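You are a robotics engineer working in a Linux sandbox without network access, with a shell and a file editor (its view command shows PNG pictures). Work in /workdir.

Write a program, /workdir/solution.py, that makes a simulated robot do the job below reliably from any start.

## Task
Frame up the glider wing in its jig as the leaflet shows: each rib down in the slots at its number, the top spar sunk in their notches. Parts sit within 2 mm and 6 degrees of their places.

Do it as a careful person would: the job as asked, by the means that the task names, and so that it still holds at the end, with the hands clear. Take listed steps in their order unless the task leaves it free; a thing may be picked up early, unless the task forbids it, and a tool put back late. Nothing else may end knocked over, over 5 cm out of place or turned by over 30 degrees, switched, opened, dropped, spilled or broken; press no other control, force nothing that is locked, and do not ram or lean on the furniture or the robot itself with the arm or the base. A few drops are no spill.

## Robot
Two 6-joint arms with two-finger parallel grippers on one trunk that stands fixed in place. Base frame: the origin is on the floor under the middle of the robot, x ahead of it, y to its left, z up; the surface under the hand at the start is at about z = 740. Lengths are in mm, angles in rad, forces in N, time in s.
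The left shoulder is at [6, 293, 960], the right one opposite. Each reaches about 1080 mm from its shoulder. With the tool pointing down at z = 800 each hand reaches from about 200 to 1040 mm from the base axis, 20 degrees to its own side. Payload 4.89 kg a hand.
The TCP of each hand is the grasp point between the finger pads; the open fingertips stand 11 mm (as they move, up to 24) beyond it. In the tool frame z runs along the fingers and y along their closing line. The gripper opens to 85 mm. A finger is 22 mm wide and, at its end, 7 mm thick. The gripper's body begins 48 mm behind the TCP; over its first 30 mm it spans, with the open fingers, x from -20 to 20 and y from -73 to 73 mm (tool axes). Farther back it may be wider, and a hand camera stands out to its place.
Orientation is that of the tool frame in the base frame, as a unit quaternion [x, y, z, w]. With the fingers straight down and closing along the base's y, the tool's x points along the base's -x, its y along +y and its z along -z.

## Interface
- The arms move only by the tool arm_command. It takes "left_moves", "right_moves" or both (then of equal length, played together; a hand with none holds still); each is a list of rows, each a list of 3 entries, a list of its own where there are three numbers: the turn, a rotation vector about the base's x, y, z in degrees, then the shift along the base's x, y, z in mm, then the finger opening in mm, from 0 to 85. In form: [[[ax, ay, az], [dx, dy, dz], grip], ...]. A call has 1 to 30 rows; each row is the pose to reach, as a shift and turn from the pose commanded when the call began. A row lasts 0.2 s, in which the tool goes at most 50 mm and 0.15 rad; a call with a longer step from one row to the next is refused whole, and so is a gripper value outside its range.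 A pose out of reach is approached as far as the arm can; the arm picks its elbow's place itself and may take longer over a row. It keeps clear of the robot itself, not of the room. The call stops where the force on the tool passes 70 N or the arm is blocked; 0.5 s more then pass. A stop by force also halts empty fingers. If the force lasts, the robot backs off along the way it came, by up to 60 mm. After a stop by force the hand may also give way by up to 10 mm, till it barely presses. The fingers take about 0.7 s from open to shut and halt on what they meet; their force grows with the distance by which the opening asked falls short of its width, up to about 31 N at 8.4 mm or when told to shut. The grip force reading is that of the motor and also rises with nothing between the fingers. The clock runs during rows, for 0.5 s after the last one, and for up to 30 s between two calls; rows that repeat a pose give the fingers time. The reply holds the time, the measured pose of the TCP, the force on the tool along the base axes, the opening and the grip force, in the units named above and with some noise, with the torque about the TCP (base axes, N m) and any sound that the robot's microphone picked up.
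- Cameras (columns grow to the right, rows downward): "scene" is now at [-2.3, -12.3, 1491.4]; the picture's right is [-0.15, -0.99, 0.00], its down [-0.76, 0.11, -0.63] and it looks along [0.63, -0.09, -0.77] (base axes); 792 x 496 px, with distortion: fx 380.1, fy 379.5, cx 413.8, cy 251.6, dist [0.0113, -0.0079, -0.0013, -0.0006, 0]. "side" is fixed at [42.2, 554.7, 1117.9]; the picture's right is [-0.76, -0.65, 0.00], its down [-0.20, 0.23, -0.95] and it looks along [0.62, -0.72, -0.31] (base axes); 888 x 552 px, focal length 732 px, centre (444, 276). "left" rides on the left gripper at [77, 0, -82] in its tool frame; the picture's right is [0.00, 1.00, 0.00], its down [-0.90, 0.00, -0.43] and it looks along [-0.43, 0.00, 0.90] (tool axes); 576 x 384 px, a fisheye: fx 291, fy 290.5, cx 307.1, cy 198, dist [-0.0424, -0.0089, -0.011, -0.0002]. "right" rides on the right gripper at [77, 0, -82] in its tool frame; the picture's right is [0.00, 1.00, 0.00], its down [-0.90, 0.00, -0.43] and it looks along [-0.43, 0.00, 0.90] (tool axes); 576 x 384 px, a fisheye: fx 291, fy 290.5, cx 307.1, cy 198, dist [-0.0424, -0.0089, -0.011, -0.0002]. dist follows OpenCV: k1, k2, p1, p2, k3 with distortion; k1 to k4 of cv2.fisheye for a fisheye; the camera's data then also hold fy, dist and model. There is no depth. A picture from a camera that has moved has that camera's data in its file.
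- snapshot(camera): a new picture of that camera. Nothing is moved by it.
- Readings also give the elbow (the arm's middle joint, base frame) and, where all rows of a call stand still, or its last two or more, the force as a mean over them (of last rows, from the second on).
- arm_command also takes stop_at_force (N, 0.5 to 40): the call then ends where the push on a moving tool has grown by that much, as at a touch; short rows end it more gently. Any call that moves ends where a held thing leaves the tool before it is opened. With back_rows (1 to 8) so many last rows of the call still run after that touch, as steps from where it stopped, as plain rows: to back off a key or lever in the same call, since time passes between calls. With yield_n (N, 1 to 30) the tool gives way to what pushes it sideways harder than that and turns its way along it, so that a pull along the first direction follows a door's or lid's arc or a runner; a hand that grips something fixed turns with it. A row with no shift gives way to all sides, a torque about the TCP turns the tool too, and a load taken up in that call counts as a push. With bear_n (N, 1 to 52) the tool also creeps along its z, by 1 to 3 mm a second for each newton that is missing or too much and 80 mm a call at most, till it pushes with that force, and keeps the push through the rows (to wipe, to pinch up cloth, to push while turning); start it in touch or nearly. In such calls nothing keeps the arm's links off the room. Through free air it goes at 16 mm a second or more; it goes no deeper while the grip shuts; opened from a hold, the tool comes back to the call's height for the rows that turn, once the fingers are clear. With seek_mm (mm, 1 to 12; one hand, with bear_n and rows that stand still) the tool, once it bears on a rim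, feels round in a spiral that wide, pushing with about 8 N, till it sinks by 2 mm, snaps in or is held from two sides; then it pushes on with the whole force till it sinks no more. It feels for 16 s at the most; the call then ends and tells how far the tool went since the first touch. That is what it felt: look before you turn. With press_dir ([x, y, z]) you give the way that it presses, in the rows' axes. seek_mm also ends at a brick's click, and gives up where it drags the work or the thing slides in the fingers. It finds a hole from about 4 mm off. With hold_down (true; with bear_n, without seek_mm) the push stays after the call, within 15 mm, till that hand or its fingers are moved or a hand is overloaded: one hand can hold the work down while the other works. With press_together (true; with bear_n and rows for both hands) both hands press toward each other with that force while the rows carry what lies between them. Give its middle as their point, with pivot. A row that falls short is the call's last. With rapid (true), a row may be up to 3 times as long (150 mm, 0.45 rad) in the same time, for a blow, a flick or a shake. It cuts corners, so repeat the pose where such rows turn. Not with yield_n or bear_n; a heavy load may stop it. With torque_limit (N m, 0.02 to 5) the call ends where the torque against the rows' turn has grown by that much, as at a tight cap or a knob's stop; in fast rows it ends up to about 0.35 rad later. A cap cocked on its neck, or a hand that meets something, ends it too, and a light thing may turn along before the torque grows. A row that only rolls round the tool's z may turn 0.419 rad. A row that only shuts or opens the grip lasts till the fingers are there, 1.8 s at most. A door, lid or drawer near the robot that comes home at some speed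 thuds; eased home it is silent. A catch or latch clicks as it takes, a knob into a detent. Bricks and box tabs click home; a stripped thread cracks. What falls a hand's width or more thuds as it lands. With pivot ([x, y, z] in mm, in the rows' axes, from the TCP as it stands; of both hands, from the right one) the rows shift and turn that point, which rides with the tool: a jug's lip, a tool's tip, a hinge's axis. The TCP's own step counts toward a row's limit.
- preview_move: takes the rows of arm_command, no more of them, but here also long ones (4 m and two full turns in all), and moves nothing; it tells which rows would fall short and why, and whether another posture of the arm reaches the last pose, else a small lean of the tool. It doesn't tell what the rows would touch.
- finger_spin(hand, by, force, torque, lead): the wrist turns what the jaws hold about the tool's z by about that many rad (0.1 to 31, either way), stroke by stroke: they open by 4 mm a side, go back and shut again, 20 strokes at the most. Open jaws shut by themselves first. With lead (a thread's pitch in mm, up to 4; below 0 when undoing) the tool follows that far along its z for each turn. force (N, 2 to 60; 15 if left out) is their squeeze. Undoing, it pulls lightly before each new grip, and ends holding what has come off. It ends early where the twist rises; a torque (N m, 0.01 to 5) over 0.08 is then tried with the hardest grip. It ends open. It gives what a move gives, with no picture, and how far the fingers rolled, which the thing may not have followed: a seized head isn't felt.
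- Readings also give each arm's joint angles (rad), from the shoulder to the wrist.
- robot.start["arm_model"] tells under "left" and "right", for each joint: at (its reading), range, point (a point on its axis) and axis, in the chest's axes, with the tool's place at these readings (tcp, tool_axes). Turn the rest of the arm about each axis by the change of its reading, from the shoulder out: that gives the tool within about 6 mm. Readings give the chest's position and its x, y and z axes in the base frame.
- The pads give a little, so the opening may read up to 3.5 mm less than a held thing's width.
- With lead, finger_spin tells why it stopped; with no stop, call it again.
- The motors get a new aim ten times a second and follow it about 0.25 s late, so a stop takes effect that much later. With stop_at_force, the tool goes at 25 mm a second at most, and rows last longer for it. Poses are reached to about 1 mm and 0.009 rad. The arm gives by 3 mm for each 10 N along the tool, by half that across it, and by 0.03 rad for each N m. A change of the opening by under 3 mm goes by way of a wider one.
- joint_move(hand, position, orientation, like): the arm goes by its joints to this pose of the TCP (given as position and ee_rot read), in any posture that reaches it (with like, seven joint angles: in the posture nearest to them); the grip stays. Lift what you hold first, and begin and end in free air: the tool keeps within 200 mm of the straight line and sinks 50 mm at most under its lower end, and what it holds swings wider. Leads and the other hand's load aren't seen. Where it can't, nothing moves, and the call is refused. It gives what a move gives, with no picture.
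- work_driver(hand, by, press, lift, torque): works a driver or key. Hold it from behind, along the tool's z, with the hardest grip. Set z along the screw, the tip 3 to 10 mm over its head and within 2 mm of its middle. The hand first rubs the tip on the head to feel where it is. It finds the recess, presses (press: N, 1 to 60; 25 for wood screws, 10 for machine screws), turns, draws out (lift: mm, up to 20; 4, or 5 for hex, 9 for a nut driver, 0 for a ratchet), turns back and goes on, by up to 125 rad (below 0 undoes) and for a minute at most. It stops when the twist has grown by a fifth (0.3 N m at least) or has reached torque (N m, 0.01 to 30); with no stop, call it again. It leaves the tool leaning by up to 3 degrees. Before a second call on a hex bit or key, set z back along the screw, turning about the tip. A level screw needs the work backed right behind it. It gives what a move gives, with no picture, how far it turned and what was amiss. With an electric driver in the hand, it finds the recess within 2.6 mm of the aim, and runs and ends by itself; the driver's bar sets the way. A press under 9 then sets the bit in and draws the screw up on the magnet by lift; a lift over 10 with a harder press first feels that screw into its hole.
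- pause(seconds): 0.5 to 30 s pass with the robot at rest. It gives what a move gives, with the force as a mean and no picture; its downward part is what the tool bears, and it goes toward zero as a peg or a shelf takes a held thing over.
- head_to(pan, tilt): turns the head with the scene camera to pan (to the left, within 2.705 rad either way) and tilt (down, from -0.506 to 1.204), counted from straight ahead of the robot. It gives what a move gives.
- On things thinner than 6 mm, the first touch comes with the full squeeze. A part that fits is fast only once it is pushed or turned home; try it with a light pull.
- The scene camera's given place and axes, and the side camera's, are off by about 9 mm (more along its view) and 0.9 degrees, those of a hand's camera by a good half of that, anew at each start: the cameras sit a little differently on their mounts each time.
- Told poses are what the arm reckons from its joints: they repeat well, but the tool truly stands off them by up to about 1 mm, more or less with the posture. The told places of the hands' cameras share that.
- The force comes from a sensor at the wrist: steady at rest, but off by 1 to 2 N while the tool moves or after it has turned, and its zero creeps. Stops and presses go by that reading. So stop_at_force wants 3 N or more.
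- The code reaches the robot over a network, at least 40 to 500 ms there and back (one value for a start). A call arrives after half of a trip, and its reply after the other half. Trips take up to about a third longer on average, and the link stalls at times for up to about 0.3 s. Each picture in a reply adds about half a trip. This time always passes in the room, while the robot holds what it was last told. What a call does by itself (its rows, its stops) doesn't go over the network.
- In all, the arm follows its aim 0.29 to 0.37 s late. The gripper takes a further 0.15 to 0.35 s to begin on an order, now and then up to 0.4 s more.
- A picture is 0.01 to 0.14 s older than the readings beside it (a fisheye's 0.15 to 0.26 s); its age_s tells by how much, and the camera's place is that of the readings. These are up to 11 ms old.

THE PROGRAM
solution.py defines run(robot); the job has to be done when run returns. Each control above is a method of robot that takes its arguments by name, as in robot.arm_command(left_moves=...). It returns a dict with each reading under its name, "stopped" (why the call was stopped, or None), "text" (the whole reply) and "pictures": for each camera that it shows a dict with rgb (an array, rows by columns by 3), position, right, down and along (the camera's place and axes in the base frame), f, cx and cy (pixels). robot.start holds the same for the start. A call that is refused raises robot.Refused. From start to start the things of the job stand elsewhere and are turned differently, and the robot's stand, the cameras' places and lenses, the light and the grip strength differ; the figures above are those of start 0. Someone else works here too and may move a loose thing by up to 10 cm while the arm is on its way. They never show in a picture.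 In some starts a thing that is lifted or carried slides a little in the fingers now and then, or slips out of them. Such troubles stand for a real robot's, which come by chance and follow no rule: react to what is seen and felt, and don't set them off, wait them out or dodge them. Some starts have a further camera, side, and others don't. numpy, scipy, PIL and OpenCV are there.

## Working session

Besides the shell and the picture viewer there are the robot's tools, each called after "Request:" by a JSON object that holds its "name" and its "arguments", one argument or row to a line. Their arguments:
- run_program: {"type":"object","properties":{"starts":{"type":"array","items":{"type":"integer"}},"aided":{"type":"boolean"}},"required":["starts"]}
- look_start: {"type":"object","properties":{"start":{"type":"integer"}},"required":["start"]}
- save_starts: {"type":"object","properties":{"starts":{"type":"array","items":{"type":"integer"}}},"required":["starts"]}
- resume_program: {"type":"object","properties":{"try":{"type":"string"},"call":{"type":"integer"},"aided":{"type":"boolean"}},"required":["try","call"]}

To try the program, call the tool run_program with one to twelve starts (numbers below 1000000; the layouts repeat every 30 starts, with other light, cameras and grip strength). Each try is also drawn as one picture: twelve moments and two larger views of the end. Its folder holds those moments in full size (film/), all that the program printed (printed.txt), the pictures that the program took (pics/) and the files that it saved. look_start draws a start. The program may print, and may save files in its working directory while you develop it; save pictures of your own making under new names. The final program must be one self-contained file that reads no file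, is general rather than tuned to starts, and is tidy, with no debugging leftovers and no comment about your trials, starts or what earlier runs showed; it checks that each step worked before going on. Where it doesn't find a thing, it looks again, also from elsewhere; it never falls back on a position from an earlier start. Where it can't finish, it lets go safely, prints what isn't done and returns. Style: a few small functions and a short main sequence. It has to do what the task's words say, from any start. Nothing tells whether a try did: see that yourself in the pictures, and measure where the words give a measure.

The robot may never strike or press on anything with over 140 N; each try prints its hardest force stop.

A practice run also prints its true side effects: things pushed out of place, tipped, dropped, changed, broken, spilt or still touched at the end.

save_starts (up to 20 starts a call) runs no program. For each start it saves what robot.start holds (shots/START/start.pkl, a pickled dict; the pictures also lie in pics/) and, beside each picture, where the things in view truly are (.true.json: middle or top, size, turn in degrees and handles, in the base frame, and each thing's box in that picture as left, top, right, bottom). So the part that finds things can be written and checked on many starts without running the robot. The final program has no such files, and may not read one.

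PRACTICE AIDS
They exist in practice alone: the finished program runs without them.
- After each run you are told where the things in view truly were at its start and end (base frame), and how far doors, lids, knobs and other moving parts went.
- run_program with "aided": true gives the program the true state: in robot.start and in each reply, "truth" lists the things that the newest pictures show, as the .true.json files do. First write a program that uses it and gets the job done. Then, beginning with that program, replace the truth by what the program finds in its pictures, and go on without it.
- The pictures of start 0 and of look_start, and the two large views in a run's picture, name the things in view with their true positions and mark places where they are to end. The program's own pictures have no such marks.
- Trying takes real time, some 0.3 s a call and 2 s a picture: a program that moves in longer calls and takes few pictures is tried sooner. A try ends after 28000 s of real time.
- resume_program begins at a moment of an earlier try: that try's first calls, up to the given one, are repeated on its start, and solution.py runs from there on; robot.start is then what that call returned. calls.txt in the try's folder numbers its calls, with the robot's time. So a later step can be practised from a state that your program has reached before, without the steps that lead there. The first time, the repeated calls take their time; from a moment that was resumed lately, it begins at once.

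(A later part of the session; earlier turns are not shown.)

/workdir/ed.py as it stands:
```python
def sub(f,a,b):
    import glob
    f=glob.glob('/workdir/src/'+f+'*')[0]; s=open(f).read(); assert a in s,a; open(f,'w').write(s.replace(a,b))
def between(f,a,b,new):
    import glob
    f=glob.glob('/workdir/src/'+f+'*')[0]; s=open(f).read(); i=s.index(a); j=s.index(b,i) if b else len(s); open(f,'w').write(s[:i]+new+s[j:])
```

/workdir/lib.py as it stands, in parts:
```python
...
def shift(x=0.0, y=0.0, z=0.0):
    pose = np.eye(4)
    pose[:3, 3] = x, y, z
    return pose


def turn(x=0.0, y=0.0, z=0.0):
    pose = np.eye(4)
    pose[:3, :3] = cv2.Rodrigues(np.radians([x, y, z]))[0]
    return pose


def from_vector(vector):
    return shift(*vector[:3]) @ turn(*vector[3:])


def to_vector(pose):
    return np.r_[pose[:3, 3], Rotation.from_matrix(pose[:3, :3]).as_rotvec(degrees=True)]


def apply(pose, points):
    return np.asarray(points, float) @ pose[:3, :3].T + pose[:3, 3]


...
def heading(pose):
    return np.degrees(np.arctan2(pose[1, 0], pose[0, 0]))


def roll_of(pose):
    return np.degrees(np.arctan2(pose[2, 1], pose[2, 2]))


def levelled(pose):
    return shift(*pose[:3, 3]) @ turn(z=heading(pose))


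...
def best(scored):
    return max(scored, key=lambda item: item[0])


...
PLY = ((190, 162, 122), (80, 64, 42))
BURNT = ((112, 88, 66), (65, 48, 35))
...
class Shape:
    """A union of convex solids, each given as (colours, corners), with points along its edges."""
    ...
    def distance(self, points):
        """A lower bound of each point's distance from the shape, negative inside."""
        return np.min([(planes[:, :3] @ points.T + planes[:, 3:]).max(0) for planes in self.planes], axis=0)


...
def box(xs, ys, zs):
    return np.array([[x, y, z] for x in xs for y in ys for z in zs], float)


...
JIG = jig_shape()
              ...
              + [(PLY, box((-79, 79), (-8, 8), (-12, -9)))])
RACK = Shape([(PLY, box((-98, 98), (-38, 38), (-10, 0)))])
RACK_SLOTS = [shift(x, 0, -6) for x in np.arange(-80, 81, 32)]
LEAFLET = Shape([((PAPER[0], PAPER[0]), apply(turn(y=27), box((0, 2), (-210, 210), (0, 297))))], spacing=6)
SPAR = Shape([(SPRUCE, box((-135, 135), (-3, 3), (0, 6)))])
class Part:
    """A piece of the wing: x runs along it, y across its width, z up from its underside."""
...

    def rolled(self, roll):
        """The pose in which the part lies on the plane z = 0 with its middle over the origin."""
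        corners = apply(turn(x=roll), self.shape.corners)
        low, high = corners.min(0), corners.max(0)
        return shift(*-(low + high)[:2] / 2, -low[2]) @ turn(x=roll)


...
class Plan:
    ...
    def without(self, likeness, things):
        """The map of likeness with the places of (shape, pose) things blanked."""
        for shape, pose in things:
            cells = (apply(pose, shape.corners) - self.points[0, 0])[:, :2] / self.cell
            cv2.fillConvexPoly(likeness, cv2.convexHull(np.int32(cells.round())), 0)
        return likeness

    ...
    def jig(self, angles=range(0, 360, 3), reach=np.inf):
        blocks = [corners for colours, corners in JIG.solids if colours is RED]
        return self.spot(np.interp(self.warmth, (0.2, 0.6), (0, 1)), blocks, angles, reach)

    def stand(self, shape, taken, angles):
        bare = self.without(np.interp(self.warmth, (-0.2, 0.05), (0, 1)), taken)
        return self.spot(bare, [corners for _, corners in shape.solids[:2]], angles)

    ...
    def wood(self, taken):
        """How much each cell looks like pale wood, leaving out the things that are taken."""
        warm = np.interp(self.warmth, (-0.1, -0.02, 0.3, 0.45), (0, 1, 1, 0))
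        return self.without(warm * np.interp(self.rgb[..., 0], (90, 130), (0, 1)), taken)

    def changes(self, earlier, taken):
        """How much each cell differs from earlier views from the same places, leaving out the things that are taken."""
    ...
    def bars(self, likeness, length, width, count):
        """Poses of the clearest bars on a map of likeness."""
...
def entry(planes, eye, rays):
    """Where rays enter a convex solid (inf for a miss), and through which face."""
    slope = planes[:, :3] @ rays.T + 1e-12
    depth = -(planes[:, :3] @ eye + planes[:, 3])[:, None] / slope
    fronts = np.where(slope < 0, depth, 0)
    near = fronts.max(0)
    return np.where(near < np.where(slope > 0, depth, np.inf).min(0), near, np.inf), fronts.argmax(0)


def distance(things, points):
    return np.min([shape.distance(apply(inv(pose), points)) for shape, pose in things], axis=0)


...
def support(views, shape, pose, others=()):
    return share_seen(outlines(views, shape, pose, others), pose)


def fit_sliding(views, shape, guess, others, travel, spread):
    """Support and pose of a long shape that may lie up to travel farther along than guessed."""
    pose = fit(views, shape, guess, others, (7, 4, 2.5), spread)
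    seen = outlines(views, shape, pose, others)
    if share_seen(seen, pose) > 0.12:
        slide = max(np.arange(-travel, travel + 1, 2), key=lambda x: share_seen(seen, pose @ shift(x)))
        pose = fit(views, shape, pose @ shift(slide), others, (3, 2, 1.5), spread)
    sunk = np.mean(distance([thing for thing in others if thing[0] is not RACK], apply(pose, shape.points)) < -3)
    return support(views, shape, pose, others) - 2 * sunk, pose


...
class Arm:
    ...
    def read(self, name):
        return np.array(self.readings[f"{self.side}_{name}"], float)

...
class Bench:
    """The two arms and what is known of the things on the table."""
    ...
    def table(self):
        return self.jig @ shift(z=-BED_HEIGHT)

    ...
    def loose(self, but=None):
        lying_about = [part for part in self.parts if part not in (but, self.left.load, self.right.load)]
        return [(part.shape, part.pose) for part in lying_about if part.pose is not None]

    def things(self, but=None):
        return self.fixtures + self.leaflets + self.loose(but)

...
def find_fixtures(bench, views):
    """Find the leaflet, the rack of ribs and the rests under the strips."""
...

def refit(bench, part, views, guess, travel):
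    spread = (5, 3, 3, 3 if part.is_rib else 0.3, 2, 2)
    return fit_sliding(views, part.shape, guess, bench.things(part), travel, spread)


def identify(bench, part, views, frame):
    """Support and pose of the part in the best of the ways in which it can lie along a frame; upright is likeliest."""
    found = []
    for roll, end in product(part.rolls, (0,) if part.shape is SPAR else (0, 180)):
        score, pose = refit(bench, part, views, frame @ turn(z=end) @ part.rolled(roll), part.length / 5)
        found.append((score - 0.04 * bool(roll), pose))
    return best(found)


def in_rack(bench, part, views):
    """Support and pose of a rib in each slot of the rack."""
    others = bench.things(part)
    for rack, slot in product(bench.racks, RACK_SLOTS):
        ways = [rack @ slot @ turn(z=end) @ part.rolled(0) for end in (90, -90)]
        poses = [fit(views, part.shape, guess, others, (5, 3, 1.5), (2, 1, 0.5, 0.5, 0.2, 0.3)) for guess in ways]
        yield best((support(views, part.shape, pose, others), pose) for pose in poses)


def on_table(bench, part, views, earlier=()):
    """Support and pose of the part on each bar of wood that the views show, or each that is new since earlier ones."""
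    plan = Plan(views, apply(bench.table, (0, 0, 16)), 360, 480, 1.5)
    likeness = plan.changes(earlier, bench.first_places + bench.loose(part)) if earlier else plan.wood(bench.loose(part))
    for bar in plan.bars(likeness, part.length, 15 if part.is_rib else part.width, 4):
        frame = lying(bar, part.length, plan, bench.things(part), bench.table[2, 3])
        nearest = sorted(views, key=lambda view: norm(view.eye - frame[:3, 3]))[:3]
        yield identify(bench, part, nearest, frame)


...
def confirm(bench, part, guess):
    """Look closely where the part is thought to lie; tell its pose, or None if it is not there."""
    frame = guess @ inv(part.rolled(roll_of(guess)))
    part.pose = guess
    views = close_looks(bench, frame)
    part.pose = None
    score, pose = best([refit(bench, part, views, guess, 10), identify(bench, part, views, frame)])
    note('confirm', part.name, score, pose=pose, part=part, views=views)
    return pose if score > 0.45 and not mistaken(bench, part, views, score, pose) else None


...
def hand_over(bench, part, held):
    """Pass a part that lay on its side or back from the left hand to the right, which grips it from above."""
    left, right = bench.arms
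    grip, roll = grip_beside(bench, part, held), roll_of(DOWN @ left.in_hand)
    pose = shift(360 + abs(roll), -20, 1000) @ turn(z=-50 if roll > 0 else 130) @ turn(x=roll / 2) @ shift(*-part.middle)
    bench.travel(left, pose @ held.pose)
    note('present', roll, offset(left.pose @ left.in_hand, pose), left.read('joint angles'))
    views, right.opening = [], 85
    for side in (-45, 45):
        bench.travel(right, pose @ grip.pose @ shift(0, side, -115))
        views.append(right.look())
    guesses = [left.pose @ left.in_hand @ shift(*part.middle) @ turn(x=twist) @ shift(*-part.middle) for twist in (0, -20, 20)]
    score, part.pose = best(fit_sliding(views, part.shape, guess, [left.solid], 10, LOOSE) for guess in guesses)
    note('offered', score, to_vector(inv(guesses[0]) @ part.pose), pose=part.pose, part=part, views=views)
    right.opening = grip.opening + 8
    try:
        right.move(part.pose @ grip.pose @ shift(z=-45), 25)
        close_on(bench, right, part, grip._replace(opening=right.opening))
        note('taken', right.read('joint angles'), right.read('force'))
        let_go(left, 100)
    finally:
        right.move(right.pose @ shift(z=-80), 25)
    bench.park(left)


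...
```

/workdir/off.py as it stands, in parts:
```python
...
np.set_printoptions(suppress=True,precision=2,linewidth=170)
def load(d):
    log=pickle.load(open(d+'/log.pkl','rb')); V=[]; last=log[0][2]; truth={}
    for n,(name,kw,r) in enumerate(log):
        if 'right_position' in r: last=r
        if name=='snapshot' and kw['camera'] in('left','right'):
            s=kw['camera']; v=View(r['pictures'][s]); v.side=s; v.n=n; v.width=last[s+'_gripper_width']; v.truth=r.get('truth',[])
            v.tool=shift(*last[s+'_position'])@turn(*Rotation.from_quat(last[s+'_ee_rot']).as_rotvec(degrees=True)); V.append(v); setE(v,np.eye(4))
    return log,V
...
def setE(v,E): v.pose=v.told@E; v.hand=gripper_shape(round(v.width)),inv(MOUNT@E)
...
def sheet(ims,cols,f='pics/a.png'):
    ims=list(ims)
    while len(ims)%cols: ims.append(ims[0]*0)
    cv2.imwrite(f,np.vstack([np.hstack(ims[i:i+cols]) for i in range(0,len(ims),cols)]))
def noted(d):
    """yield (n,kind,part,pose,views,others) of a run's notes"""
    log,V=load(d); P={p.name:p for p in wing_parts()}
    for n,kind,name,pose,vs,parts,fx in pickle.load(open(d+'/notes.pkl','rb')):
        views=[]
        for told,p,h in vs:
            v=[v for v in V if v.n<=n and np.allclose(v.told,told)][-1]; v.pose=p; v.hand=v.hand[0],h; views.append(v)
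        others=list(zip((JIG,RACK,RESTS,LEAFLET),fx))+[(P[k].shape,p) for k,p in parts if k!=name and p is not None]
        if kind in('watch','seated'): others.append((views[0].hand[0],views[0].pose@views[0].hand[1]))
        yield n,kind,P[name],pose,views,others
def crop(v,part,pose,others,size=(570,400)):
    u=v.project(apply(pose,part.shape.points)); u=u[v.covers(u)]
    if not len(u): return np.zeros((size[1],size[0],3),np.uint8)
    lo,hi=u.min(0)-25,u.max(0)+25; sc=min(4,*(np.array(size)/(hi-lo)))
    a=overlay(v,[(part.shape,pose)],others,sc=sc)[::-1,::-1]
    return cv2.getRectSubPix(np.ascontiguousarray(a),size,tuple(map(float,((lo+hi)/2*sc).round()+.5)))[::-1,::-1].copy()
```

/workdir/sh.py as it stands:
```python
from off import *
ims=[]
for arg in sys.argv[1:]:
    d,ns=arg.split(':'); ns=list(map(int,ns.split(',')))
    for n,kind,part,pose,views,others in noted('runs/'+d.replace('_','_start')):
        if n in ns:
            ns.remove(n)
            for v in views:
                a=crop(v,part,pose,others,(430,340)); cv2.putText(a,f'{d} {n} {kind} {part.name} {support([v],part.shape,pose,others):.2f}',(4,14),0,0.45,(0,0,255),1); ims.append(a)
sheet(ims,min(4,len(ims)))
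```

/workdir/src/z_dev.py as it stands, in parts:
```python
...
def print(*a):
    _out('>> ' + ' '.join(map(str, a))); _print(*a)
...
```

View /workdir/pics/a.png

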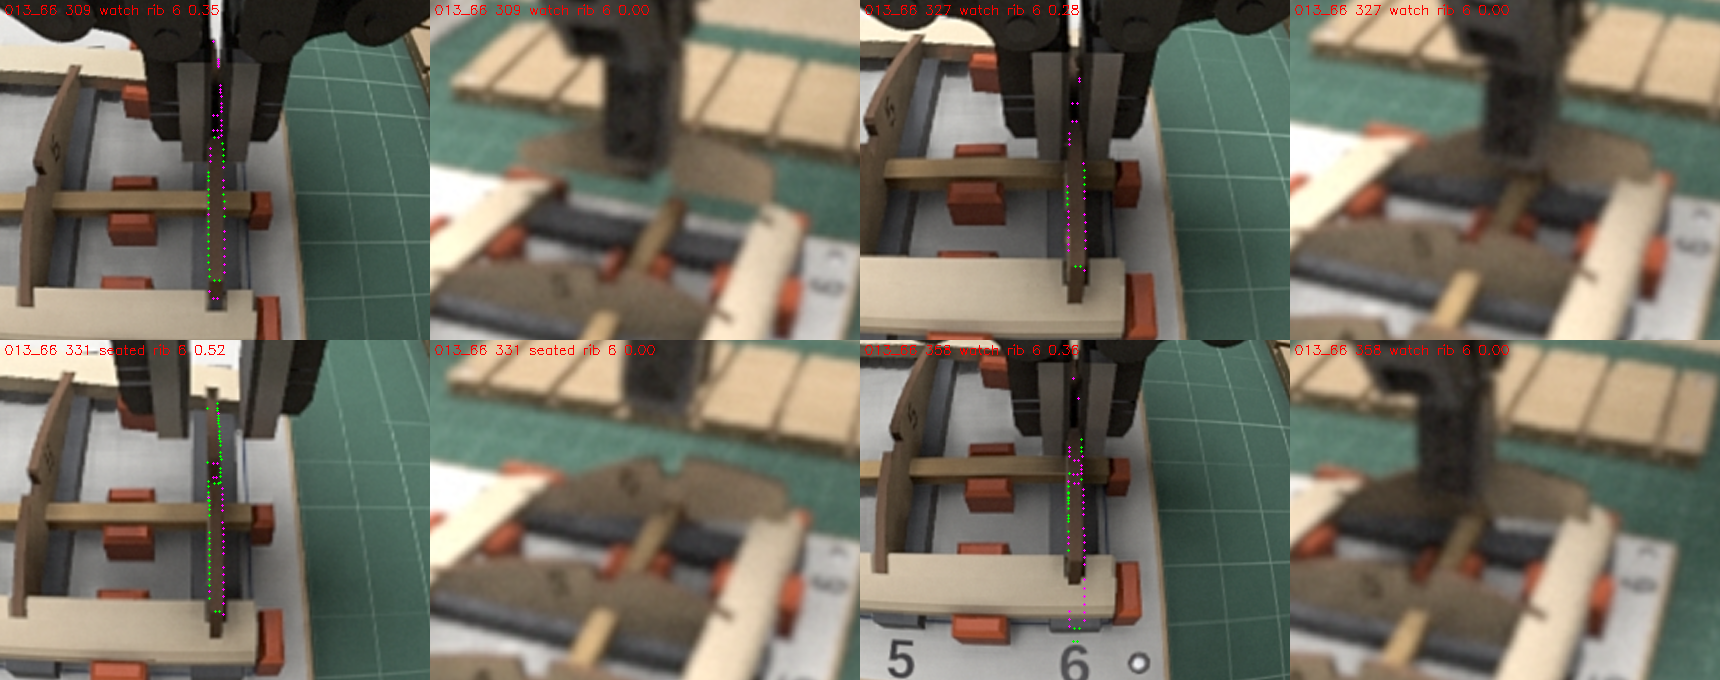

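```bash
cd /workdir && python3 - <<'E'
from ed import *
sub('c_zfit','''    return np.where(near < np.where(slope > 0, depth, np.inf).min(0), near, np.inf), fronts.argmax(0)''','''    return np.where((near > 0) & (near < np.where(slope > 0, depth, np.inf).min(0)), near, np.inf), fronts.argmax(0)''')
E
grep "jig left" runs/013_start66/notes.txt; grep -v "^ *\[\[\?0\.\| rib [1-6] 0\|rack\|stand" runs/013_start74/notes.txt | cut -c1-150 | head -50; echo;  awk '/confirm rib 6/{f=1} f' runs/013_start86/notes.txt | grep -v stand | cut -c1-170 | head -30; grep -v "^ *\[\[\?0\.\| rib [1-6] 0\|rack\|stand" runs/013_start89/notes.txt | cut -c1-150 | head -10
```

```text
23 jig left 5 [594.8 -89.8 759.8 -0.0 -0.0 -0.2] [1.9 -3.7 -15.9 0.0 0.1 -0.5]
12 jig right 5 [593.4 -88.2 760.9 0.1 0.1 0.0] [3.0 0.9 6.1 0.2 -0.3 0.0]
23 jig left 5 [595.1 -89.1 760.1 0.0 0.0 0.1] [6.1 -2.0 4.4 -0.1 -0.4 -0.5]
36 fixtures 0.44 [32.4 -261.6 -8.9 -0.0] [31.9 245.0 -8.3 0.0] [211.0 37.0 -20.0 -0.0]
36 bottom spar 0.80 @[625.3 172.7 755.7] h-0 r0 err[-0.7 1.7 0.7] y0 t0
36 top spar 0.78 @[623.5 125.3 755.9] h177 r-0 err[-0.5 1.3 0.9] y-4 t0
36 trailing edge 0.83 @[625.3 207.6 756.7] h0 r1 err[-0.7 1.6 0.7] y10 t0
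36 leading edge 0.63 @[731.2 -43.6 761.0] h-107 r-0 err[-1.8 1.4 4.0] y-107 t13
45 confirm leading edge 0.47 @[731.5 -45.2 759.9] h-107 r-1 err[-1.5 -0.2 2.9] y-107 t13
48 pick right 0.18 grip [0.0 0.0 24.9 0.0 -0.0 0.0] 13.10 25 @[732.5 -45.5 759.9] h-106 r-1 err[-0.5 -0.5 2.9] y-107 t13
>> leading edge: it has been moved
53 confirm leading edge 0.44 @[731.5 -44.8 759.8] h-107 r-1 err[-1.5 0.2 2.8] y-107 t13
66 fixtures 0.46 [32.5 -261.5 -8.8 -0.1] [31.9 245.0 -8.5 0.1] [208.0 37.0 -20.0 -0.0]
66 guess 0.46 @[915.4 -128.8 767.0] h95 r-90 err[182.4 -83.8 10.0] y-107 t13
71 confirm leading edge 0.00 @[915.4 -128.8 767.0] h95 r-90 err[182.4 -83.8 10.0] y-107 t13
71 guess 0.33 @[918.3 42.8 774.1] h-99 r0 err[185.3 87.8 17.1] y-107 t13
75 confirm leading edge 0.00 @[918.3 42.8 774.1] h-99 r0 err[185.3 87.8 17.1] y-107 t13
75 guess 0.00 @[907.6 6.3 772.1] h93 r0 err[174.6 51.3 15.1] y-107 t13
88 fixtures 0.57 [32.8 -261.8 -9.2 0.0] [31.7 244.5 -8.3 0.1] [211.0 37.0 -20.0 -0.0]
88 guess 0.70 @[733.2 -44.3 757.7] h-107 r-0 err[0.2 0.7 0.7] y-107 t13
93 confirm leading edge 0.50 @[731.4 -45.3 760.1] h-107 r-1 err[-1.6 -0.3 3.1] y-107 t13
96 pick right 0.17 grip [0.0 0.0 24.9 0.0 -0.0 0.0] 13.10 25 @[732.2 -45.5 760.1] h-106 r-1 err[-0.8 -0.5 3.1] y-107 t13
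>> leading edge: it has been moved
101 confirm leading edge 0.48 @[731.5 -45.1 759.7] h-107 r-1 err[-1.5 -0.1 2.7] y-107 t13
104 pick right 0.18 grip [0.0 0.0 24.9 0.0 -0.0 0.0] 13.10 25 @[732.1 -45.3 759.7] h-106 r-1 err[-0.9 -0.3 2.7] y-107 t13
>> leading edge: it has been moved
109 confirm leading edge 0.47 @[731.5 -44.9 759.5] h-107 r-1 err[-1.5 0.1 2.5] y-107 t13
112 pick right 0.23 grip [0.0 0.0 24.9 0.0 -0.0 0.0] 13.10 25 @[732.3 -45.1 759.5] h-106 r-1 err[-0.7 -0.1 2.5] y-107 t13
>> leading edge: it has been moved
117 confirm leading edge 0.43 @[730.8 -46.6 760.7] h-107 r-0 err[-2.2 -1.6 3.7] y-107 t13
130 fixtures 0.45 [32.5 -261.9 -9.3 -0.0] [32.0 245.1 -8.8 0.0] [211.0 37.0 -20.0 -0.0]
130 guess 0.36 @[913.8 -136.9 765.8] h94 r0 err[180.8 -91.9 8.8] y-107 t13
135 confirm leading edge 0.00 @[913.8 -136.9 765.8] h94 r0 err[180.8 -91.9 8.8] y-107 t13
135 guess 0.29 @[776.9 -235.0 746.2] h179 r-0 err[43.9 -190.0 -10.8] y-107 t13
135 guess 0.23 @[663.8 -231.7 741.7] h-179 r-0 err[-69.2 -186.7 -15.3] y-107 t13
148 fixtures 0.58 [32.6 -261.7 -8.9 -0.0] [31.6 244.7 -8.0 0.1] [211.0 37.0 -20.0 -0.0]
148 guess 0.67 @[733.2 -44.2 757.7] h-106 r-0 err[0.2 0.8 0.7] y-107 t13
153 confirm leading edge 0.52 @[731.5 -44.8 759.6] h-107 r-1 err[-1.5 0.2 2.6] y-107 t13
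156 pick right 0.21 grip [0.0 0.0 24.9 0.0 -0.0 0.0] 13.10 25 @[732.7 -45.2 759.6] h-106 r-1 err[-0.3 -0.2 2.6] y-107 t13
>> leading edge: it has been moved
161 confirm leading edge 0.43 @[731.3 -45.1 759.9] h-107 r-1 err[-1.7 -0.1 2.9] y-107 t13
174 fixtures 0.45 [32.5 -261.6 -9.2 0.0] [31.9 245.1 -8.7 0.0] [208.0 37.0 -20.0 -0.0]
174 guess 0.39 @[755.1 -297.0 752.6] h-90 r-0 err[22.1 -252.0 -4.4] y-107 t13
179 confirm leading edge 0.25 @[757.1 -246.8 748.4] h-90 r-0 err[24.1 -201.8 -8.6] y-107 t13
179 guess 0.32 @[916.2 227.3 772.5] h-91 r0 err[183.2 272.3 15.5] y-107 t13
183 confirm leading edge 0.00 @[916.2 227.3 772.5] h-91 r0 err[183.2 272.3 15.5] y-107 t13
183 guess 0.24 @[909.4 158.8 774.2] h-92 r-0 err[176.4 203.8 17.2] y-107 t13
196 fixtures 0.57 [32.7 -261.8 -9.2 0.0] [31.7 244.7 -8.4 0.1] [211.0 37.0 -20.0 -0.0]
196 guess 0.71 @[732.9 -44.2 758.0] h-107 r-0 err[-0.1 0.8 1.0] y-107 t13
201 confirm leading edge 0.48 @[732.7 -44.7 757.8] h-106 r-1 err[-0.3 0.3 0.8] y-107 t13
204 pick right 0.29 grip [10.0 0.0 24.9 0.0 -0.0 0.0] 13.10 25 @[732.5 -44.6 757.8] h-106 r-1 err[-0.5 0.4 0.8] y-107 t13

246 confirm rib 6 0.81 @[609.3 -352.3 754.8] h90 r-0 err[-0.7 -0.3 -0.2] y0 t0
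248 pick right 0.54 grip [6.1 0.0 32.8 0.0 -0.0 0.0] 3.00 15 @[609.5 -352.3 754.8] h90 r-0 err[-0.5 -0.3 -0.2] y0 t0
251 width 2.90 [0.1 -1.0 0.4 0.0 0.3 -0.1]
252 target [-0.4 0.2 0.0 0.0 0.0 0.3]
  [254] stopped in row 11 (right hand): the held thing left the tool; the commanded pose is now the measured one
>> rib 6: it slipped out of the fingers
267 fixtures 0.54 [31.5 -261.9 -9.8 -0.0] [32.0 245.0 -8.2 -0.0] [163.0 -38.1 -20.0 -0.1]
267 guess 0.81 @[603.4 -320.2 753.1] h72 r-91 err[-0.6 -0.2 2.1] y63 t90
272 confirm rib 6 0.83 @[603.2 -320.5 752.0] h72 r-90 err[-0.8 -0.5 1.0] y63 t90
274 pick right 0.67 grip [36.1 -19.9 7.6 90.0 -0.0 -0.0] 15.13 27 @[603.2 -320.4 752.0] h71 r-90 err[-0.8 -0.4 1.0] y63 t90
277 width 15.60 [-0.1 0.2 -1.0 -0.5 0.4 0.1]
  [280] stopped in row 8 (right hand): touch
286 confirm rib 6 0.47 @[444.9 -17.3 742.7] h93 r-91 err[-1.1 -0.3 1.7] y74 t90
289 pick left 0.62 grip [-23.9 -22.7 9.9 90.0 -0.0 -0.0] 19.79 32 @[445.2 -17.3 742.7] h93 r-91 err[-0.8 -0.3 1.7] y74 t90
292 width 0.00 [0.4 -0.3 1.7 -0.2 0.3 0.0]
>> rib 6: the fingers did not get hold of it
299 confirm rib 6 0.26 @[448.4 -30.3 754.9] h-86 r-40 err[-5.6 -14.3 13.9] y75 t90
312 fixtures 0.40 [31.6 -261.9 -9.7 0.0] [32.1 244.9 -8.0 -0.0] [163.0 -38.1 -20.0 -0.1]
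312 guess 0.59 @[577.6 -351.8 755.4] h-90 r-0 err[123.6 -335.8 14.4] y75 t90
317 confirm rib 6 0.43 @[578.4 -348.1 743.5] h-90 r90 err[124.4 -332.1 2.5] y75 t90
317 guess 0.58 @[608.7 -351.5 755.4] h90 r-0 err[154.7 -335.5 14.4] y75 t90
321 confirm rib 6 0.38 @[611.7 -347.8 743.0] h90 r90 err[157.7 -331.8 2.0] y75 t90
321 guess 0.54 @[640.0 -352.0 755.3] h-90 r0 err[186.0 -336.0 14.3] y75 t90
325 confirm rib 6 0.29 @[640.0 -347.4 747.4] h-89 r6 err[186.0 -331.4 6.4] y75 t90
338 fixtures 0.26 [31.4 -261.9 -10.0 0.0] [32.1 245.1 -8.1 0.0] [160.0 -38.1 -20.0 -1.1]
338 guess 0.54 @[716.3 -348.0 747.0] h90 r101 err[262.3 -332.0 6.0] y75 t90
343 confirm rib 6 0.41 @[713.1 -347.0 741.7] h-89 r90 err[259.1 -331.0 0.7] y75 t90
343 guess 0.49 @[544.3 -353.2 754.9] h-90 r0 err[90.3 -337.2 13.9] y75 t90
347 confirm rib 6 0.35 @[542.5 -348.6 748.6] h90 r34 err[88.5 -332.6 7.6] y75 t90
347 guess 0.46 @[574.9 -351.4 754.8] h-90 r0 err[120.9 -335.4 13.8] y75 t90
12 jig right 5 [592.6 -89.9 761.8 0.0 0.0 0.0] [-0.9 1.6 4.0 -0.3 0.5 -0.3]
23 jig left 5 [593.2 -88.6 759.7 0.1 0.1 0.1] [2.5 -1.0 7.2 0.2 -0.2 -0.4]
36 fixtures 0.49 [31.4 -261.8 -9.5 0.2] [31.7 244.7 -8.3 0.1] [232.0 27.9 -20.0 -1.0]
36 bottom spar 0.82 @[623.7 167.9 756.7] h178 r-0 err[-1.3 -1.1 1.7] y-2 t0
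36 top spar 0.62 @[642.3 105.2 753.1] h15 r-0 err[-1.7 -0.8 2.1] y15 t4
36 trailing edge 0.74 @[624.1 205.6 757.6] h0 r1 err[-1.9 -0.4 1.6] y10 t0
36 leading edge 0.52 @[826.7 -114.7 737.6] h88 r-1 err[56.7 -11.7 -9.4] y-88 t0
45 confirm leading edge 0.50 @[825.5 -111.8 739.1] h89 r-0 err[55.5 -8.8 -7.9] y-88 t0
>> leading edge: neither hand can grip it where it lies
49 confirm leading edge 0.49 @[825.4 -113.3 739.6] h89 r0 err[55.4 -10.3 -7.4] y-88 t0
```

```bash
cd /workdir && python3 sh.py 013_74:45,48,96 013_86:272,286,289,299 013_89:45; awk '/^347 guess 0.46/{f=1} f' runs/013_start86/notes.txt | grep -v stand | cut -c1-170 | head -30
```

```text
347 guess 0.46 @[574.9 -351.4 754.8] h-90 r0 err[120.9 -335.4 13.8] y75 t90
351 confirm rib 6 0.40 @[576.2 -364.0 746.5] h91 r-90 err[122.2 -348.0 5.5] y75 t90
364 fixtures 0.47 [31.5 -262.0 -9.8 -0.0] [32.0 244.9 -7.7 -0.0] [163.0 -38.1 -20.0 -1.1]
364 guess 0.57 @[672.5 -352.6 755.1] h-90 r0 err[218.5 -336.6 14.1] y75 t90
369 confirm rib 6 0.41 @[673.1 -348.2 740.5] h-90 r-0 err[219.1 -332.2 -0.5] y75 t90
369 guess 0.56 @[712.5 -355.9 748.7] h-90 r92 err[258.5 -339.9 7.7] y75 t90
373 confirm rib 6 0.57 @[713.6 -348.2 744.4] h-90 r92 err[259.6 -332.2 3.4] y75 t90
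>> rib 6: neither hand can grip it where it lies
377 confirm rib 6 0.51 @[713.2 -347.7 743.9] h-90 r92 err[259.2 -331.7 2.9] y75 t90
>> rib 6: neither hand can grip it where it lies
381 confirm rib 6 0.49 @[712.4 -346.2 740.7] h-91 r91 err[258.4 -330.2 -0.3] y75 t90
>> rib 6: neither hand can grip it where it lies
385 confirm rib 6 0.36 @[711.6 -346.1 745.0] h-92 r46 err[257.6 -330.1 4.0] y75 t90
398 fixtures 0.42 [31.6 -262.0 -9.5 0.0] [32.1 244.9 -7.9 -0.0] [163.0 -38.1 -20.0 -1.1]
398 guess 0.60 @[577.7 -351.1 755.6] h90 r0 err[123.7 -335.1 14.6] y75 t90
403 confirm rib 6 0.42 @[577.0 -346.6 741.0] h90 r1 err[123.0 -330.6 0.0] y75 t90
403 guess 0.59 @[608.7 -351.1 755.5] h90 r-0 err[154.7 -335.1 14.5] y75 t90
407 confirm rib 6 0.33 @[609.5 -348.1 752.2] h89 r-33 err[155.5 -332.1 11.2] y75 t90
407 guess 0.57 @[564.3 -30.2 784.5] h86 r7 err[110.3 -14.2 43.5] y75 t90
411 confirm rib 6 0.34 @[563.7 -24.3 783.8] h-94 r-36 err[109.7 -8.3 42.8] y75 t90
424 fixtures 0.27 [31.6 -261.7 -10.0 0.1] [32.3 245.1 -8.2 -0.0] [160.0 -38.1 -20.0 -1.1]
424 guess 0.48 @[544.3 -352.5 755.0] h-90 r0 err[90.3 -336.5 14.0] y75 t90
429 confirm rib 6 0.48 @[542.7 -348.2 742.9] h-90 r91 err[88.7 -332.2 1.9] y75 t90
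>> rib 6: neither hand can grip it where it lies
>> Not done: the rib 6 could not be fitted.
>> cpu 154 calls 431 pics 188
```

View /workdir/pics/a.png

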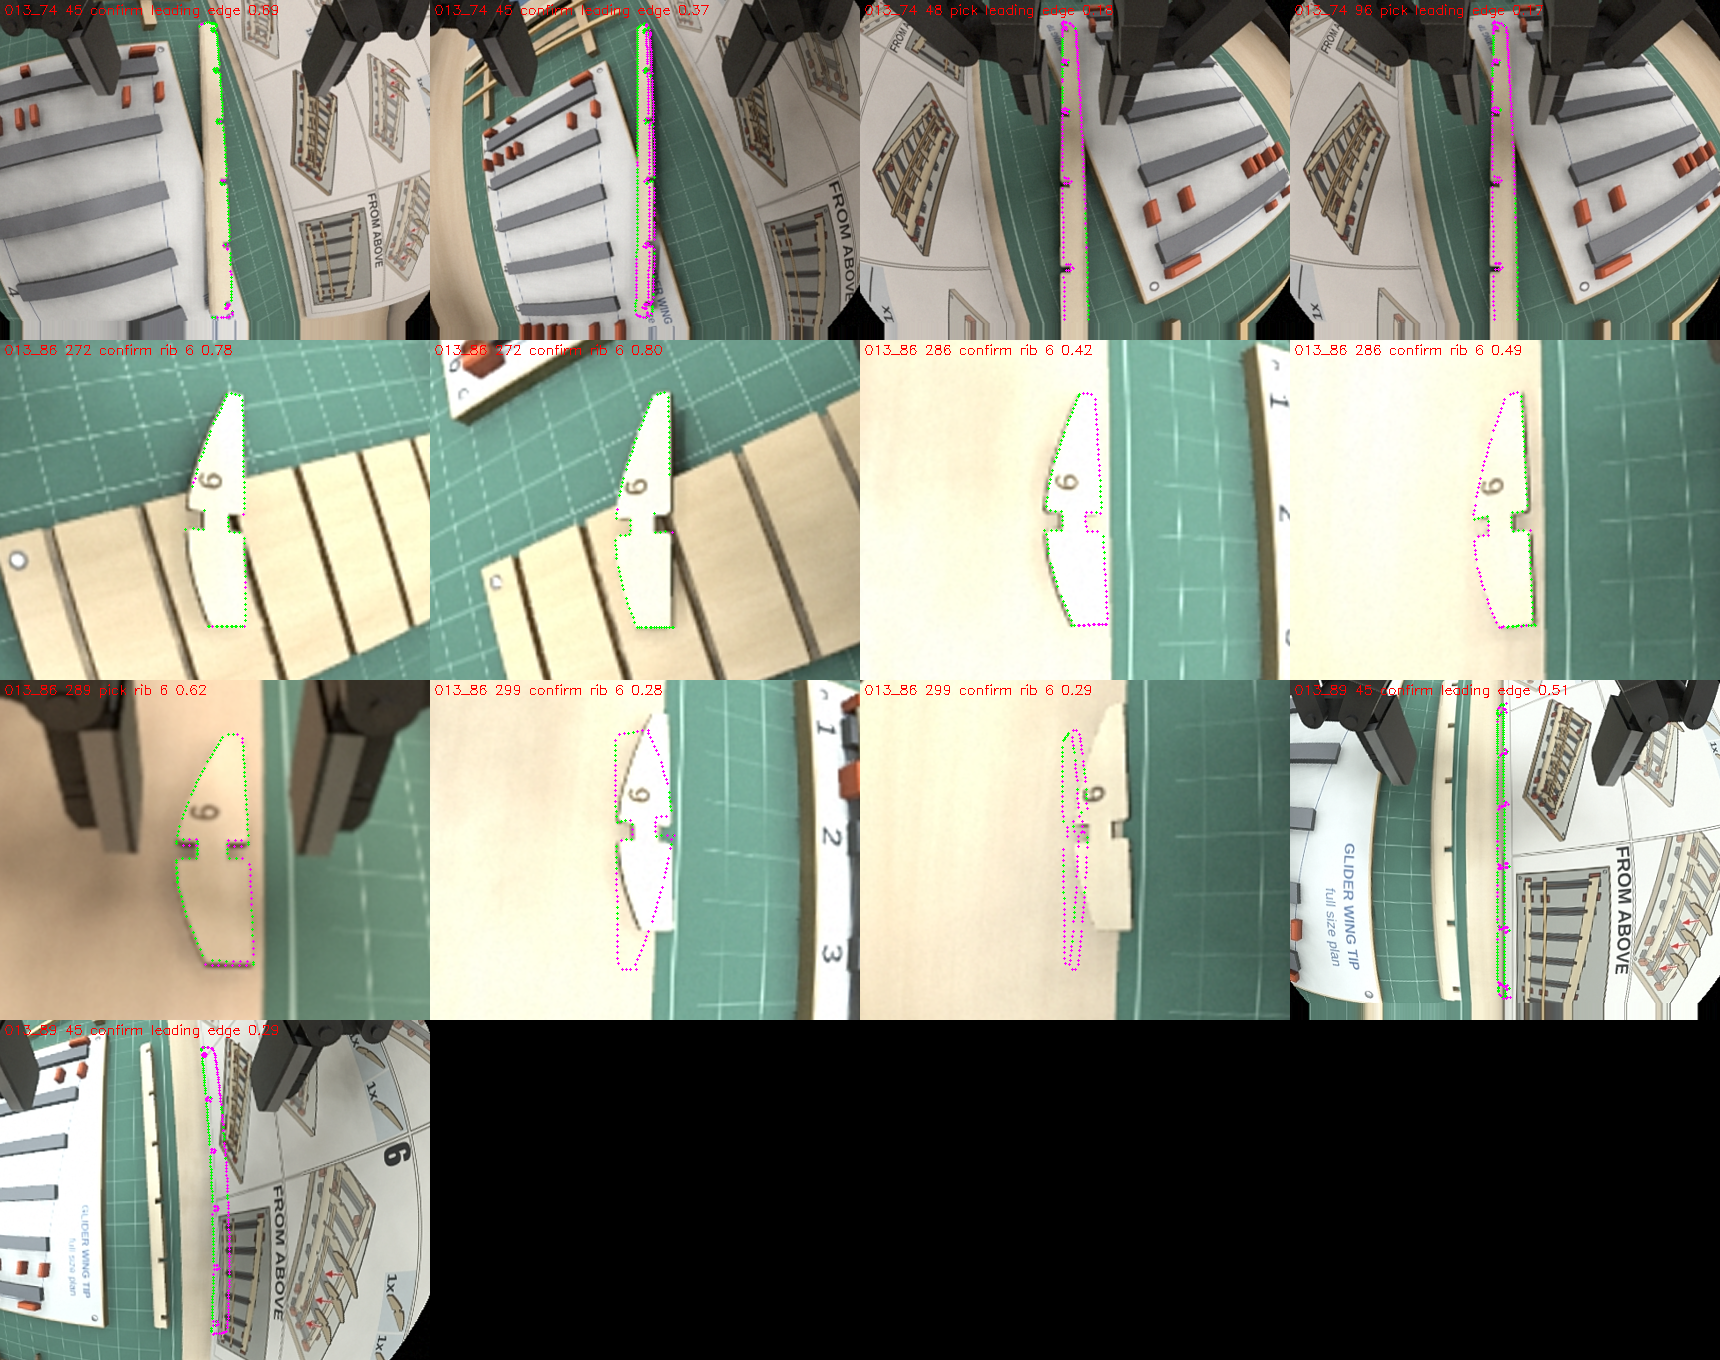

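```bash
cd /workdir && cat > rp.py <<'E'
from off import *
import lib
def _fmt(x):
    if isinstance(x, np.ndarray): return '[' + ' '.join(f'{v:.1f}' for v in x.ravel()) + ']'
    return f'{x:.2f}' if isinstance(x, (float, np.floating)) else str(x)
lib.note=lambda *a,**k: None
def replay(d):
    """bench after calibration, and all views with corrected poses"""
    d='runs/'+d.replace('_','_start'); log,V=load(d)
    b=Bench(type('R',(),{'start':log[0][2]}))
    for l in open(d+'/notes.txt'):
        if ' jig ' in l and '[' in l:
            J,E=[from_vector(np.array(x.split(']')[0].split(),float)) for x in l.split('[')[1:3]]
            arm=b.left if 'left' in l else b.right
            if arm is b.right: b.jig=levelled(J)
            arm.frame,arm.mount_error=b.jig@inv(J),E; n0=int(l.split()[0])
    b.fixtures=[(JIG,b.jig)]
    for v in V:
        arm=getattr(b,v.side); setE(v,arm.mount_error); v.pose=arm.frame@v.pose
    b.first_views=[v for v in V if v.n>n0][:6]
    return b,V,log
def truth_of(views,part):
    key='rib' if part.is_rib else 'spar' if 'spar' in part.name else part.name
    return [t for v in views for t in v.truth if key in t['name']]
def desc(part,score,pose,views):
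    c=apply(pose,part.middle); T=truth_of(views,part)
    e=min((c-t['centre'] for t in T),key=norm) if T else np.full(3,999.)
    return f"{'TRUE ' if norm(e)<5 else 'false'} {score:.2f} @{_fmt(c)} h{heading(pose):.0f} r{roll_of(pose):.0f}"+(f" e{_fmt(e)}" if norm(e)<40 else '')
E
cat > e3.py <<'E'
from ed import *
sub('b_','''RACK = Shape([(PLY, box((-98, 98), (-38, 38), (-10, 0)))])
RACK_SLOTS = [shift(x, 0, -6) for x in np.arange(-80, 81, 32)]
''','''RACK_SLOTS = np.arange(-80, 81, 32)
RACK = Shape([(PLY, box(xs, (-38, 38), (-6, 0))) for xs in zip([-98, *RACK_SLOTS + 1.9], [*RACK_SLOTS - 1.9, 98])]
             + [(BURNT, box((-98, 98), (-38, 38), (-10, -6)))])
''')
sub('e_','rack @ slot @ turn(z=end)','rack @ shift(slot, 0, -6) @ turn(z=end)')
sub('c_zfit','''    sunk = np.mean(distance([thing for thing in others if thing[0] is not RACK], apply(pose, shape.points)) < -3)
    return support(views, shape, pose, others) - 2 * sunk, pose''','''    return support(views, shape, pose, others), pose''')
sub('b_','''    def rolled(''','''    def twist(self, angle):
        """A turn about the part's own length."""
        return shift(*self.middle) @ turn(x=angle) @ shift(*-self.middle)

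    def rolled(''')
sub('f_','left.pose @ left.in_hand @ shift(*part.middle) @ turn(x=twist) @ shift(*-part.middle) for twist in','left.pose @ left.in_hand @ part.twist(angle) for angle in')
between('e_','def refit(','def in_rack(','''def refit(bench, part, views, guess, travel):
    """Support and pose of a part near a guess; it counts against a pose that it floats or is sunk into something."""
    others, spread = bench.things(part), (5, 3, 3, 3 if part.is_rib else 0.3, 2, 2)
    score, pose = fit_sliding(views, part.shape, guess, others, travel, spread)
    points = apply(pose, part.shape.points)
    gap = min(distance(others, points).min(), points[:, 2].min() - bench.table[2, 3])
    return score - np.interp(gap, (-8, -2, 3, 12), (0.4, 0, 0, 0.25)), pose


def identify(bench, part, views, frame):
    """Support and pose of the part in the best of the ways in which it can lie along a frame; upright is likeliest."""
    found = []
    for roll, end in product(part.rolls, (0,) if part.shape is SPAR else (0, 180)):
        score, pose = refit(bench, part, views, frame @ turn(z=end) @ part.rolled(roll), part.length / 5 + 10)
        found.append((score - 0.03 * bool(roll), pose))
    return best(found)


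def untwist(bench, part, views, score, pose):
    """Try whether the part fits better when tipped a little, as where it lies across an edge."""
    tipped = [refit(bench, part, views, pose @ part.twist(angle), 2) for angle in (-24, -12, 12, 24)]
    return best([(score, pose), *((score - 0.05, pose) for score, pose in tipped)])


''')
sub('e_','''    score, pose = best([refit(bench, part, views, guess, 10), identify(bench, part, views, frame)])
''','''    score, pose = untwist(bench, part, views, *best([refit(bench, part, views, guess, 10), identify(bench, part, views, frame)]))
''')
sub('e_','''    likeness = plan.changes(earlier, bench.first_places + bench.loose(part)) if earlier else plan.wood(bench.loose(part))
    for bar in plan.bars(likeness,''','''    likeness = plan.changes(earlier, bench.first_places + bench.loose(part)) if earlier else plan.wood(bench.loose(part))
    for bar in plan.bars(plan.without(likeness, bench.leaflets),''')
E
python3 e3.py; cat > t10.py <<'E'
from rp import *
for d in sys.argv[1:]:
    b,V,log=replay(d); views=b.first_views; t=time.time(); find_fixtures(b,views)
    print(d,[round(support(views,s,p),2) for s,p in b.fixtures[1:]], to_vector(inv(b.jig)@b.fixtures[1][1])[:3])
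    P=b.parts
    for part in (P[1],P[9],P[2],P[0]):
        F=list(on_table(b,part,views)); s,part.pose=best(F)
        print('  ',part.name,desc(part,s,part.pose,views),'| others',' '.join(desc(part,*f,views)[:10] for f in F if f[0]!=s))
E
OMP_NUM_THREADS=1 python3 t10.py 013_89 013_74 013_61 013_65 013_60 013_72 > o0 & OMP_NUM_THREADS=1 python3 t10.py 013_73 013_77 013_82 013_86 013_62 013_66 > o1; wait; cat o0 o1
```

```text
013_89 [np.float64(0.78), np.float64(0.72)] [  31.5  -261.86   -9.72]
   bottom spar TRUE  0.83 @[623.6 167.8 756.8] h178 r-0 e[-1.4 -1.2 1.8] | others TRUE  0.59 false 0.42 false 0.39
   top spar TRUE  0.59 @[642.2 105.2 753.2] h15 r-0 e[-1.8 -0.8 2.2] | others false 0.42 false 0.39 false 0.06
   trailing edge TRUE  0.74 @[624.0 205.5 757.7] h0 r1 e[-2.0 -0.5 1.7] | others false 0.48 false 0.27 false 0.50
   leading edge TRUE  0.42 @[769.1 -102.8 749.9] h-88 r-0 e[-0.9 0.2 2.9] | others false 0.17 false 0.10 false 0.29
013_74 [np.float64(0.76), np.float64(0.78)] [  32.71 -261.35   -8.91]
   bottom spar TRUE  0.81 @[625.4 173.0 755.9] h0 r0 e[-0.6 2.0 0.9] | others TRUE  0.75 false 0.24 false 0.19
   top spar TRUE  0.75 @[623.7 125.6 756.0] h177 r-0 e[-0.3 1.6 1.0] | others false 0.24 false 0.19 false 0.23
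   trailing edge TRUE  0.83 @[625.4 207.9 756.9] h0 r1 e[-0.6 1.9 0.9] | others false 0.51 false 0.25 false 0.20
   leading edge TRUE  0.56 @[731.4 -43.4 761.0] h-107 r-0 e[-1.6 1.6 4.0] | others false 0.10 false 0.13 false 0.32
013_61 [np.float64(0.66), np.float64(0.58)] [  32.48 -262.36   -9.67]
   bottom spar TRUE  0.76 @[676.4 121.2 756.6] h0 r0 e[0.4 0.2 1.6] | others TRUE  0.69 false 0.43 false 0.37
   top spar TRUE  0.69 @[676.5 93.1 756.3] h0 r0 e[0.5 0.1 1.3] | others false 0.43 false 0.06 false 0.07
   trailing edge TRUE  0.80 @[676.3 156.2 757.7] h0 r1 e[0.3 0.2 1.7] | others false 0.40 false 0.42 false 0.27
   leading edge TRUE  0.81 @[688.4 46.0 761.5] h177 r-0 e[0.4 -0.0 2.5] | others false 0.22 false 0.23 false 0.34
013_65 [np.float64(0.64)] [ 31.65 245.28  -9.31]
   bottom spar TRUE  0.75 @[623.9 93.4 754.9] h0 r0 e[-0.1 1.4 -0.1] | others TRUE  0.75 false 0.43 false 0.43
   top spar TRUE  0.75 @[625.5 122.3 755.1] h-0 r0 e[-0.5 1.3 0.1] | others false 0.43 false 0.41 false 0.29
   trailing edge TRUE  0.77 @[625.6 157.1 756.4] h0 r1 e[-0.4 1.1 0.4] | others false 0.40 false 0.43 false 0.22
   leading edge TRUE  0.81 @[619.5 38.1 760.2] h168 r0 e[-0.5 1.1 1.2] | others false 0.23 false 0.18 false 0.25
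013_60 [np.float64(0.69), np.float64(0.63)] [  32.57 -261.9    -9.41]
   bottom spar TRUE  0.76 @[626.2 171.5 756.0] h-0 r0 e[0.2 0.5 1.0] | others TRUE  0.63 false 0.09 false -0.1
   top spar TRUE  0.63 @[626.0 143.4 756.2] h-0 r0 e[0.0 0.4 1.2] | others false 0.09 false -0.1 false -0.0
   trailing edge TRUE  0.75 @[626.1 206.5 757.2] h-0 r1 e[0.1 0.5 1.2] | others false 0.26 false 0.29 false 0.26
   leading edge TRUE  0.63 @[560.4 -83.9 761.3] h173 r-0 e[0.4 0.1 2.3] | others false 0.31 false 0.20 false 0.21
013_72 [np.float64(0.69)] [ 31.38 245.17  -8.4 ]
   bottom spar TRUE  0.70 @[676.5 122.0 756.2] h0 r0 e[0.5 1.0 1.2] | others TRUE  0.69 false 0.47 false 0.35
   top spar TRUE  0.69 @[676.5 93.8 756.6] h0 r0 e[0.5 0.8 1.6] | others false 0.47 false 0.35 false 0.38
   trailing edge TRUE  0.69 @[676.4 157.1 757.5] h0 r1 e[0.4 1.1 1.5] | others false 0.49 false 0.29 false 0.35
   leading edge TRUE  0.53 @[793.8 -93.1 758.4] h72 r1 e[0.8 0.9 2.4] | others false 0.24 false 0.33 false 0.37bash:  3545 Killed                     OMP_NUM_THREADS=1 python3 t10.py 013_73 013_77 013_82 013_86 013_62 013_66 > o1
```

```bash
cd /workdir && python3 - <<'E'
from ed import *
sub('c_see','shape.solids[:2]','shape.solids')
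s=open('off.py').read()
s=s.replace("def load(d):","def load(d,keep=None):").replace("if name=='snapshot' and kw['camera'] in('left','right'):","if name=='snapshot' and kw['camera'] in('left','right') and (keep is None or keep(n)):")
s=s.replace("def noted(d):","def noted(d,keep=None):").replace("log,V=load(d); P=","log,V=load(d,keep and (lambda n: any(keep(n+k) for k in range(8)))); P=").replace("        views=[]\n","        if keep and not keep(n): continue\n        views=[]\n")
open('off.py','w').write(s)
s=open('sh.py').read().replace("d.replace('_','_start')):","d.replace('_','_start'),lambda n,ns=list(ns): n in ns):"); open('sh.py','w').write(s)
s=open('rp.py').read().replace("def replay(d):","def replay(d,keep=lambda n: False):").replace("load(d)","load(d,lambda n: n<50 or keep(n))"); open('rp.py','w').write(s)
E
cat > t11.py <<'E'
from rp import *
ims=[]
for d in sys.argv[1:]:
    b,V,log=replay(d); views=b.first_views; find_fixtures(b,views); P=b.parts
    print([round(support(views,s,p),2) for s,p in b.fixtures[1:]])
    for part in (P[1],P[9],P[2],P[0]): s,part.pose=best(on_table(b,part,views))
    for v in sorted(views,key=lambda v:norm(v.eye-part.pose[:3,3]))[:3]: 
        ims.append(crop(v,part,part.pose,b.things(part),(800,200))); print(support([v],part.shape,part.pose,b.things(part)))
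    ims.append(crop(views[0],Part('r',RACK,0,0,0,0,0),b.fixtures[1][1],[],(800,200)))
sheet(ims,2)
E
OMP_NUM_THREADS=1 python3 t11.py 013_89 013_72
```

```text
[np.float64(0.78), np.float64(0.72)]
0.4587000608970626
0.2642316568057303
0.5170100193057272
[np.float64(0.77), np.float64(0.69)]
0.492660019986122
0.6231337902869785
0.42067663963410407
```

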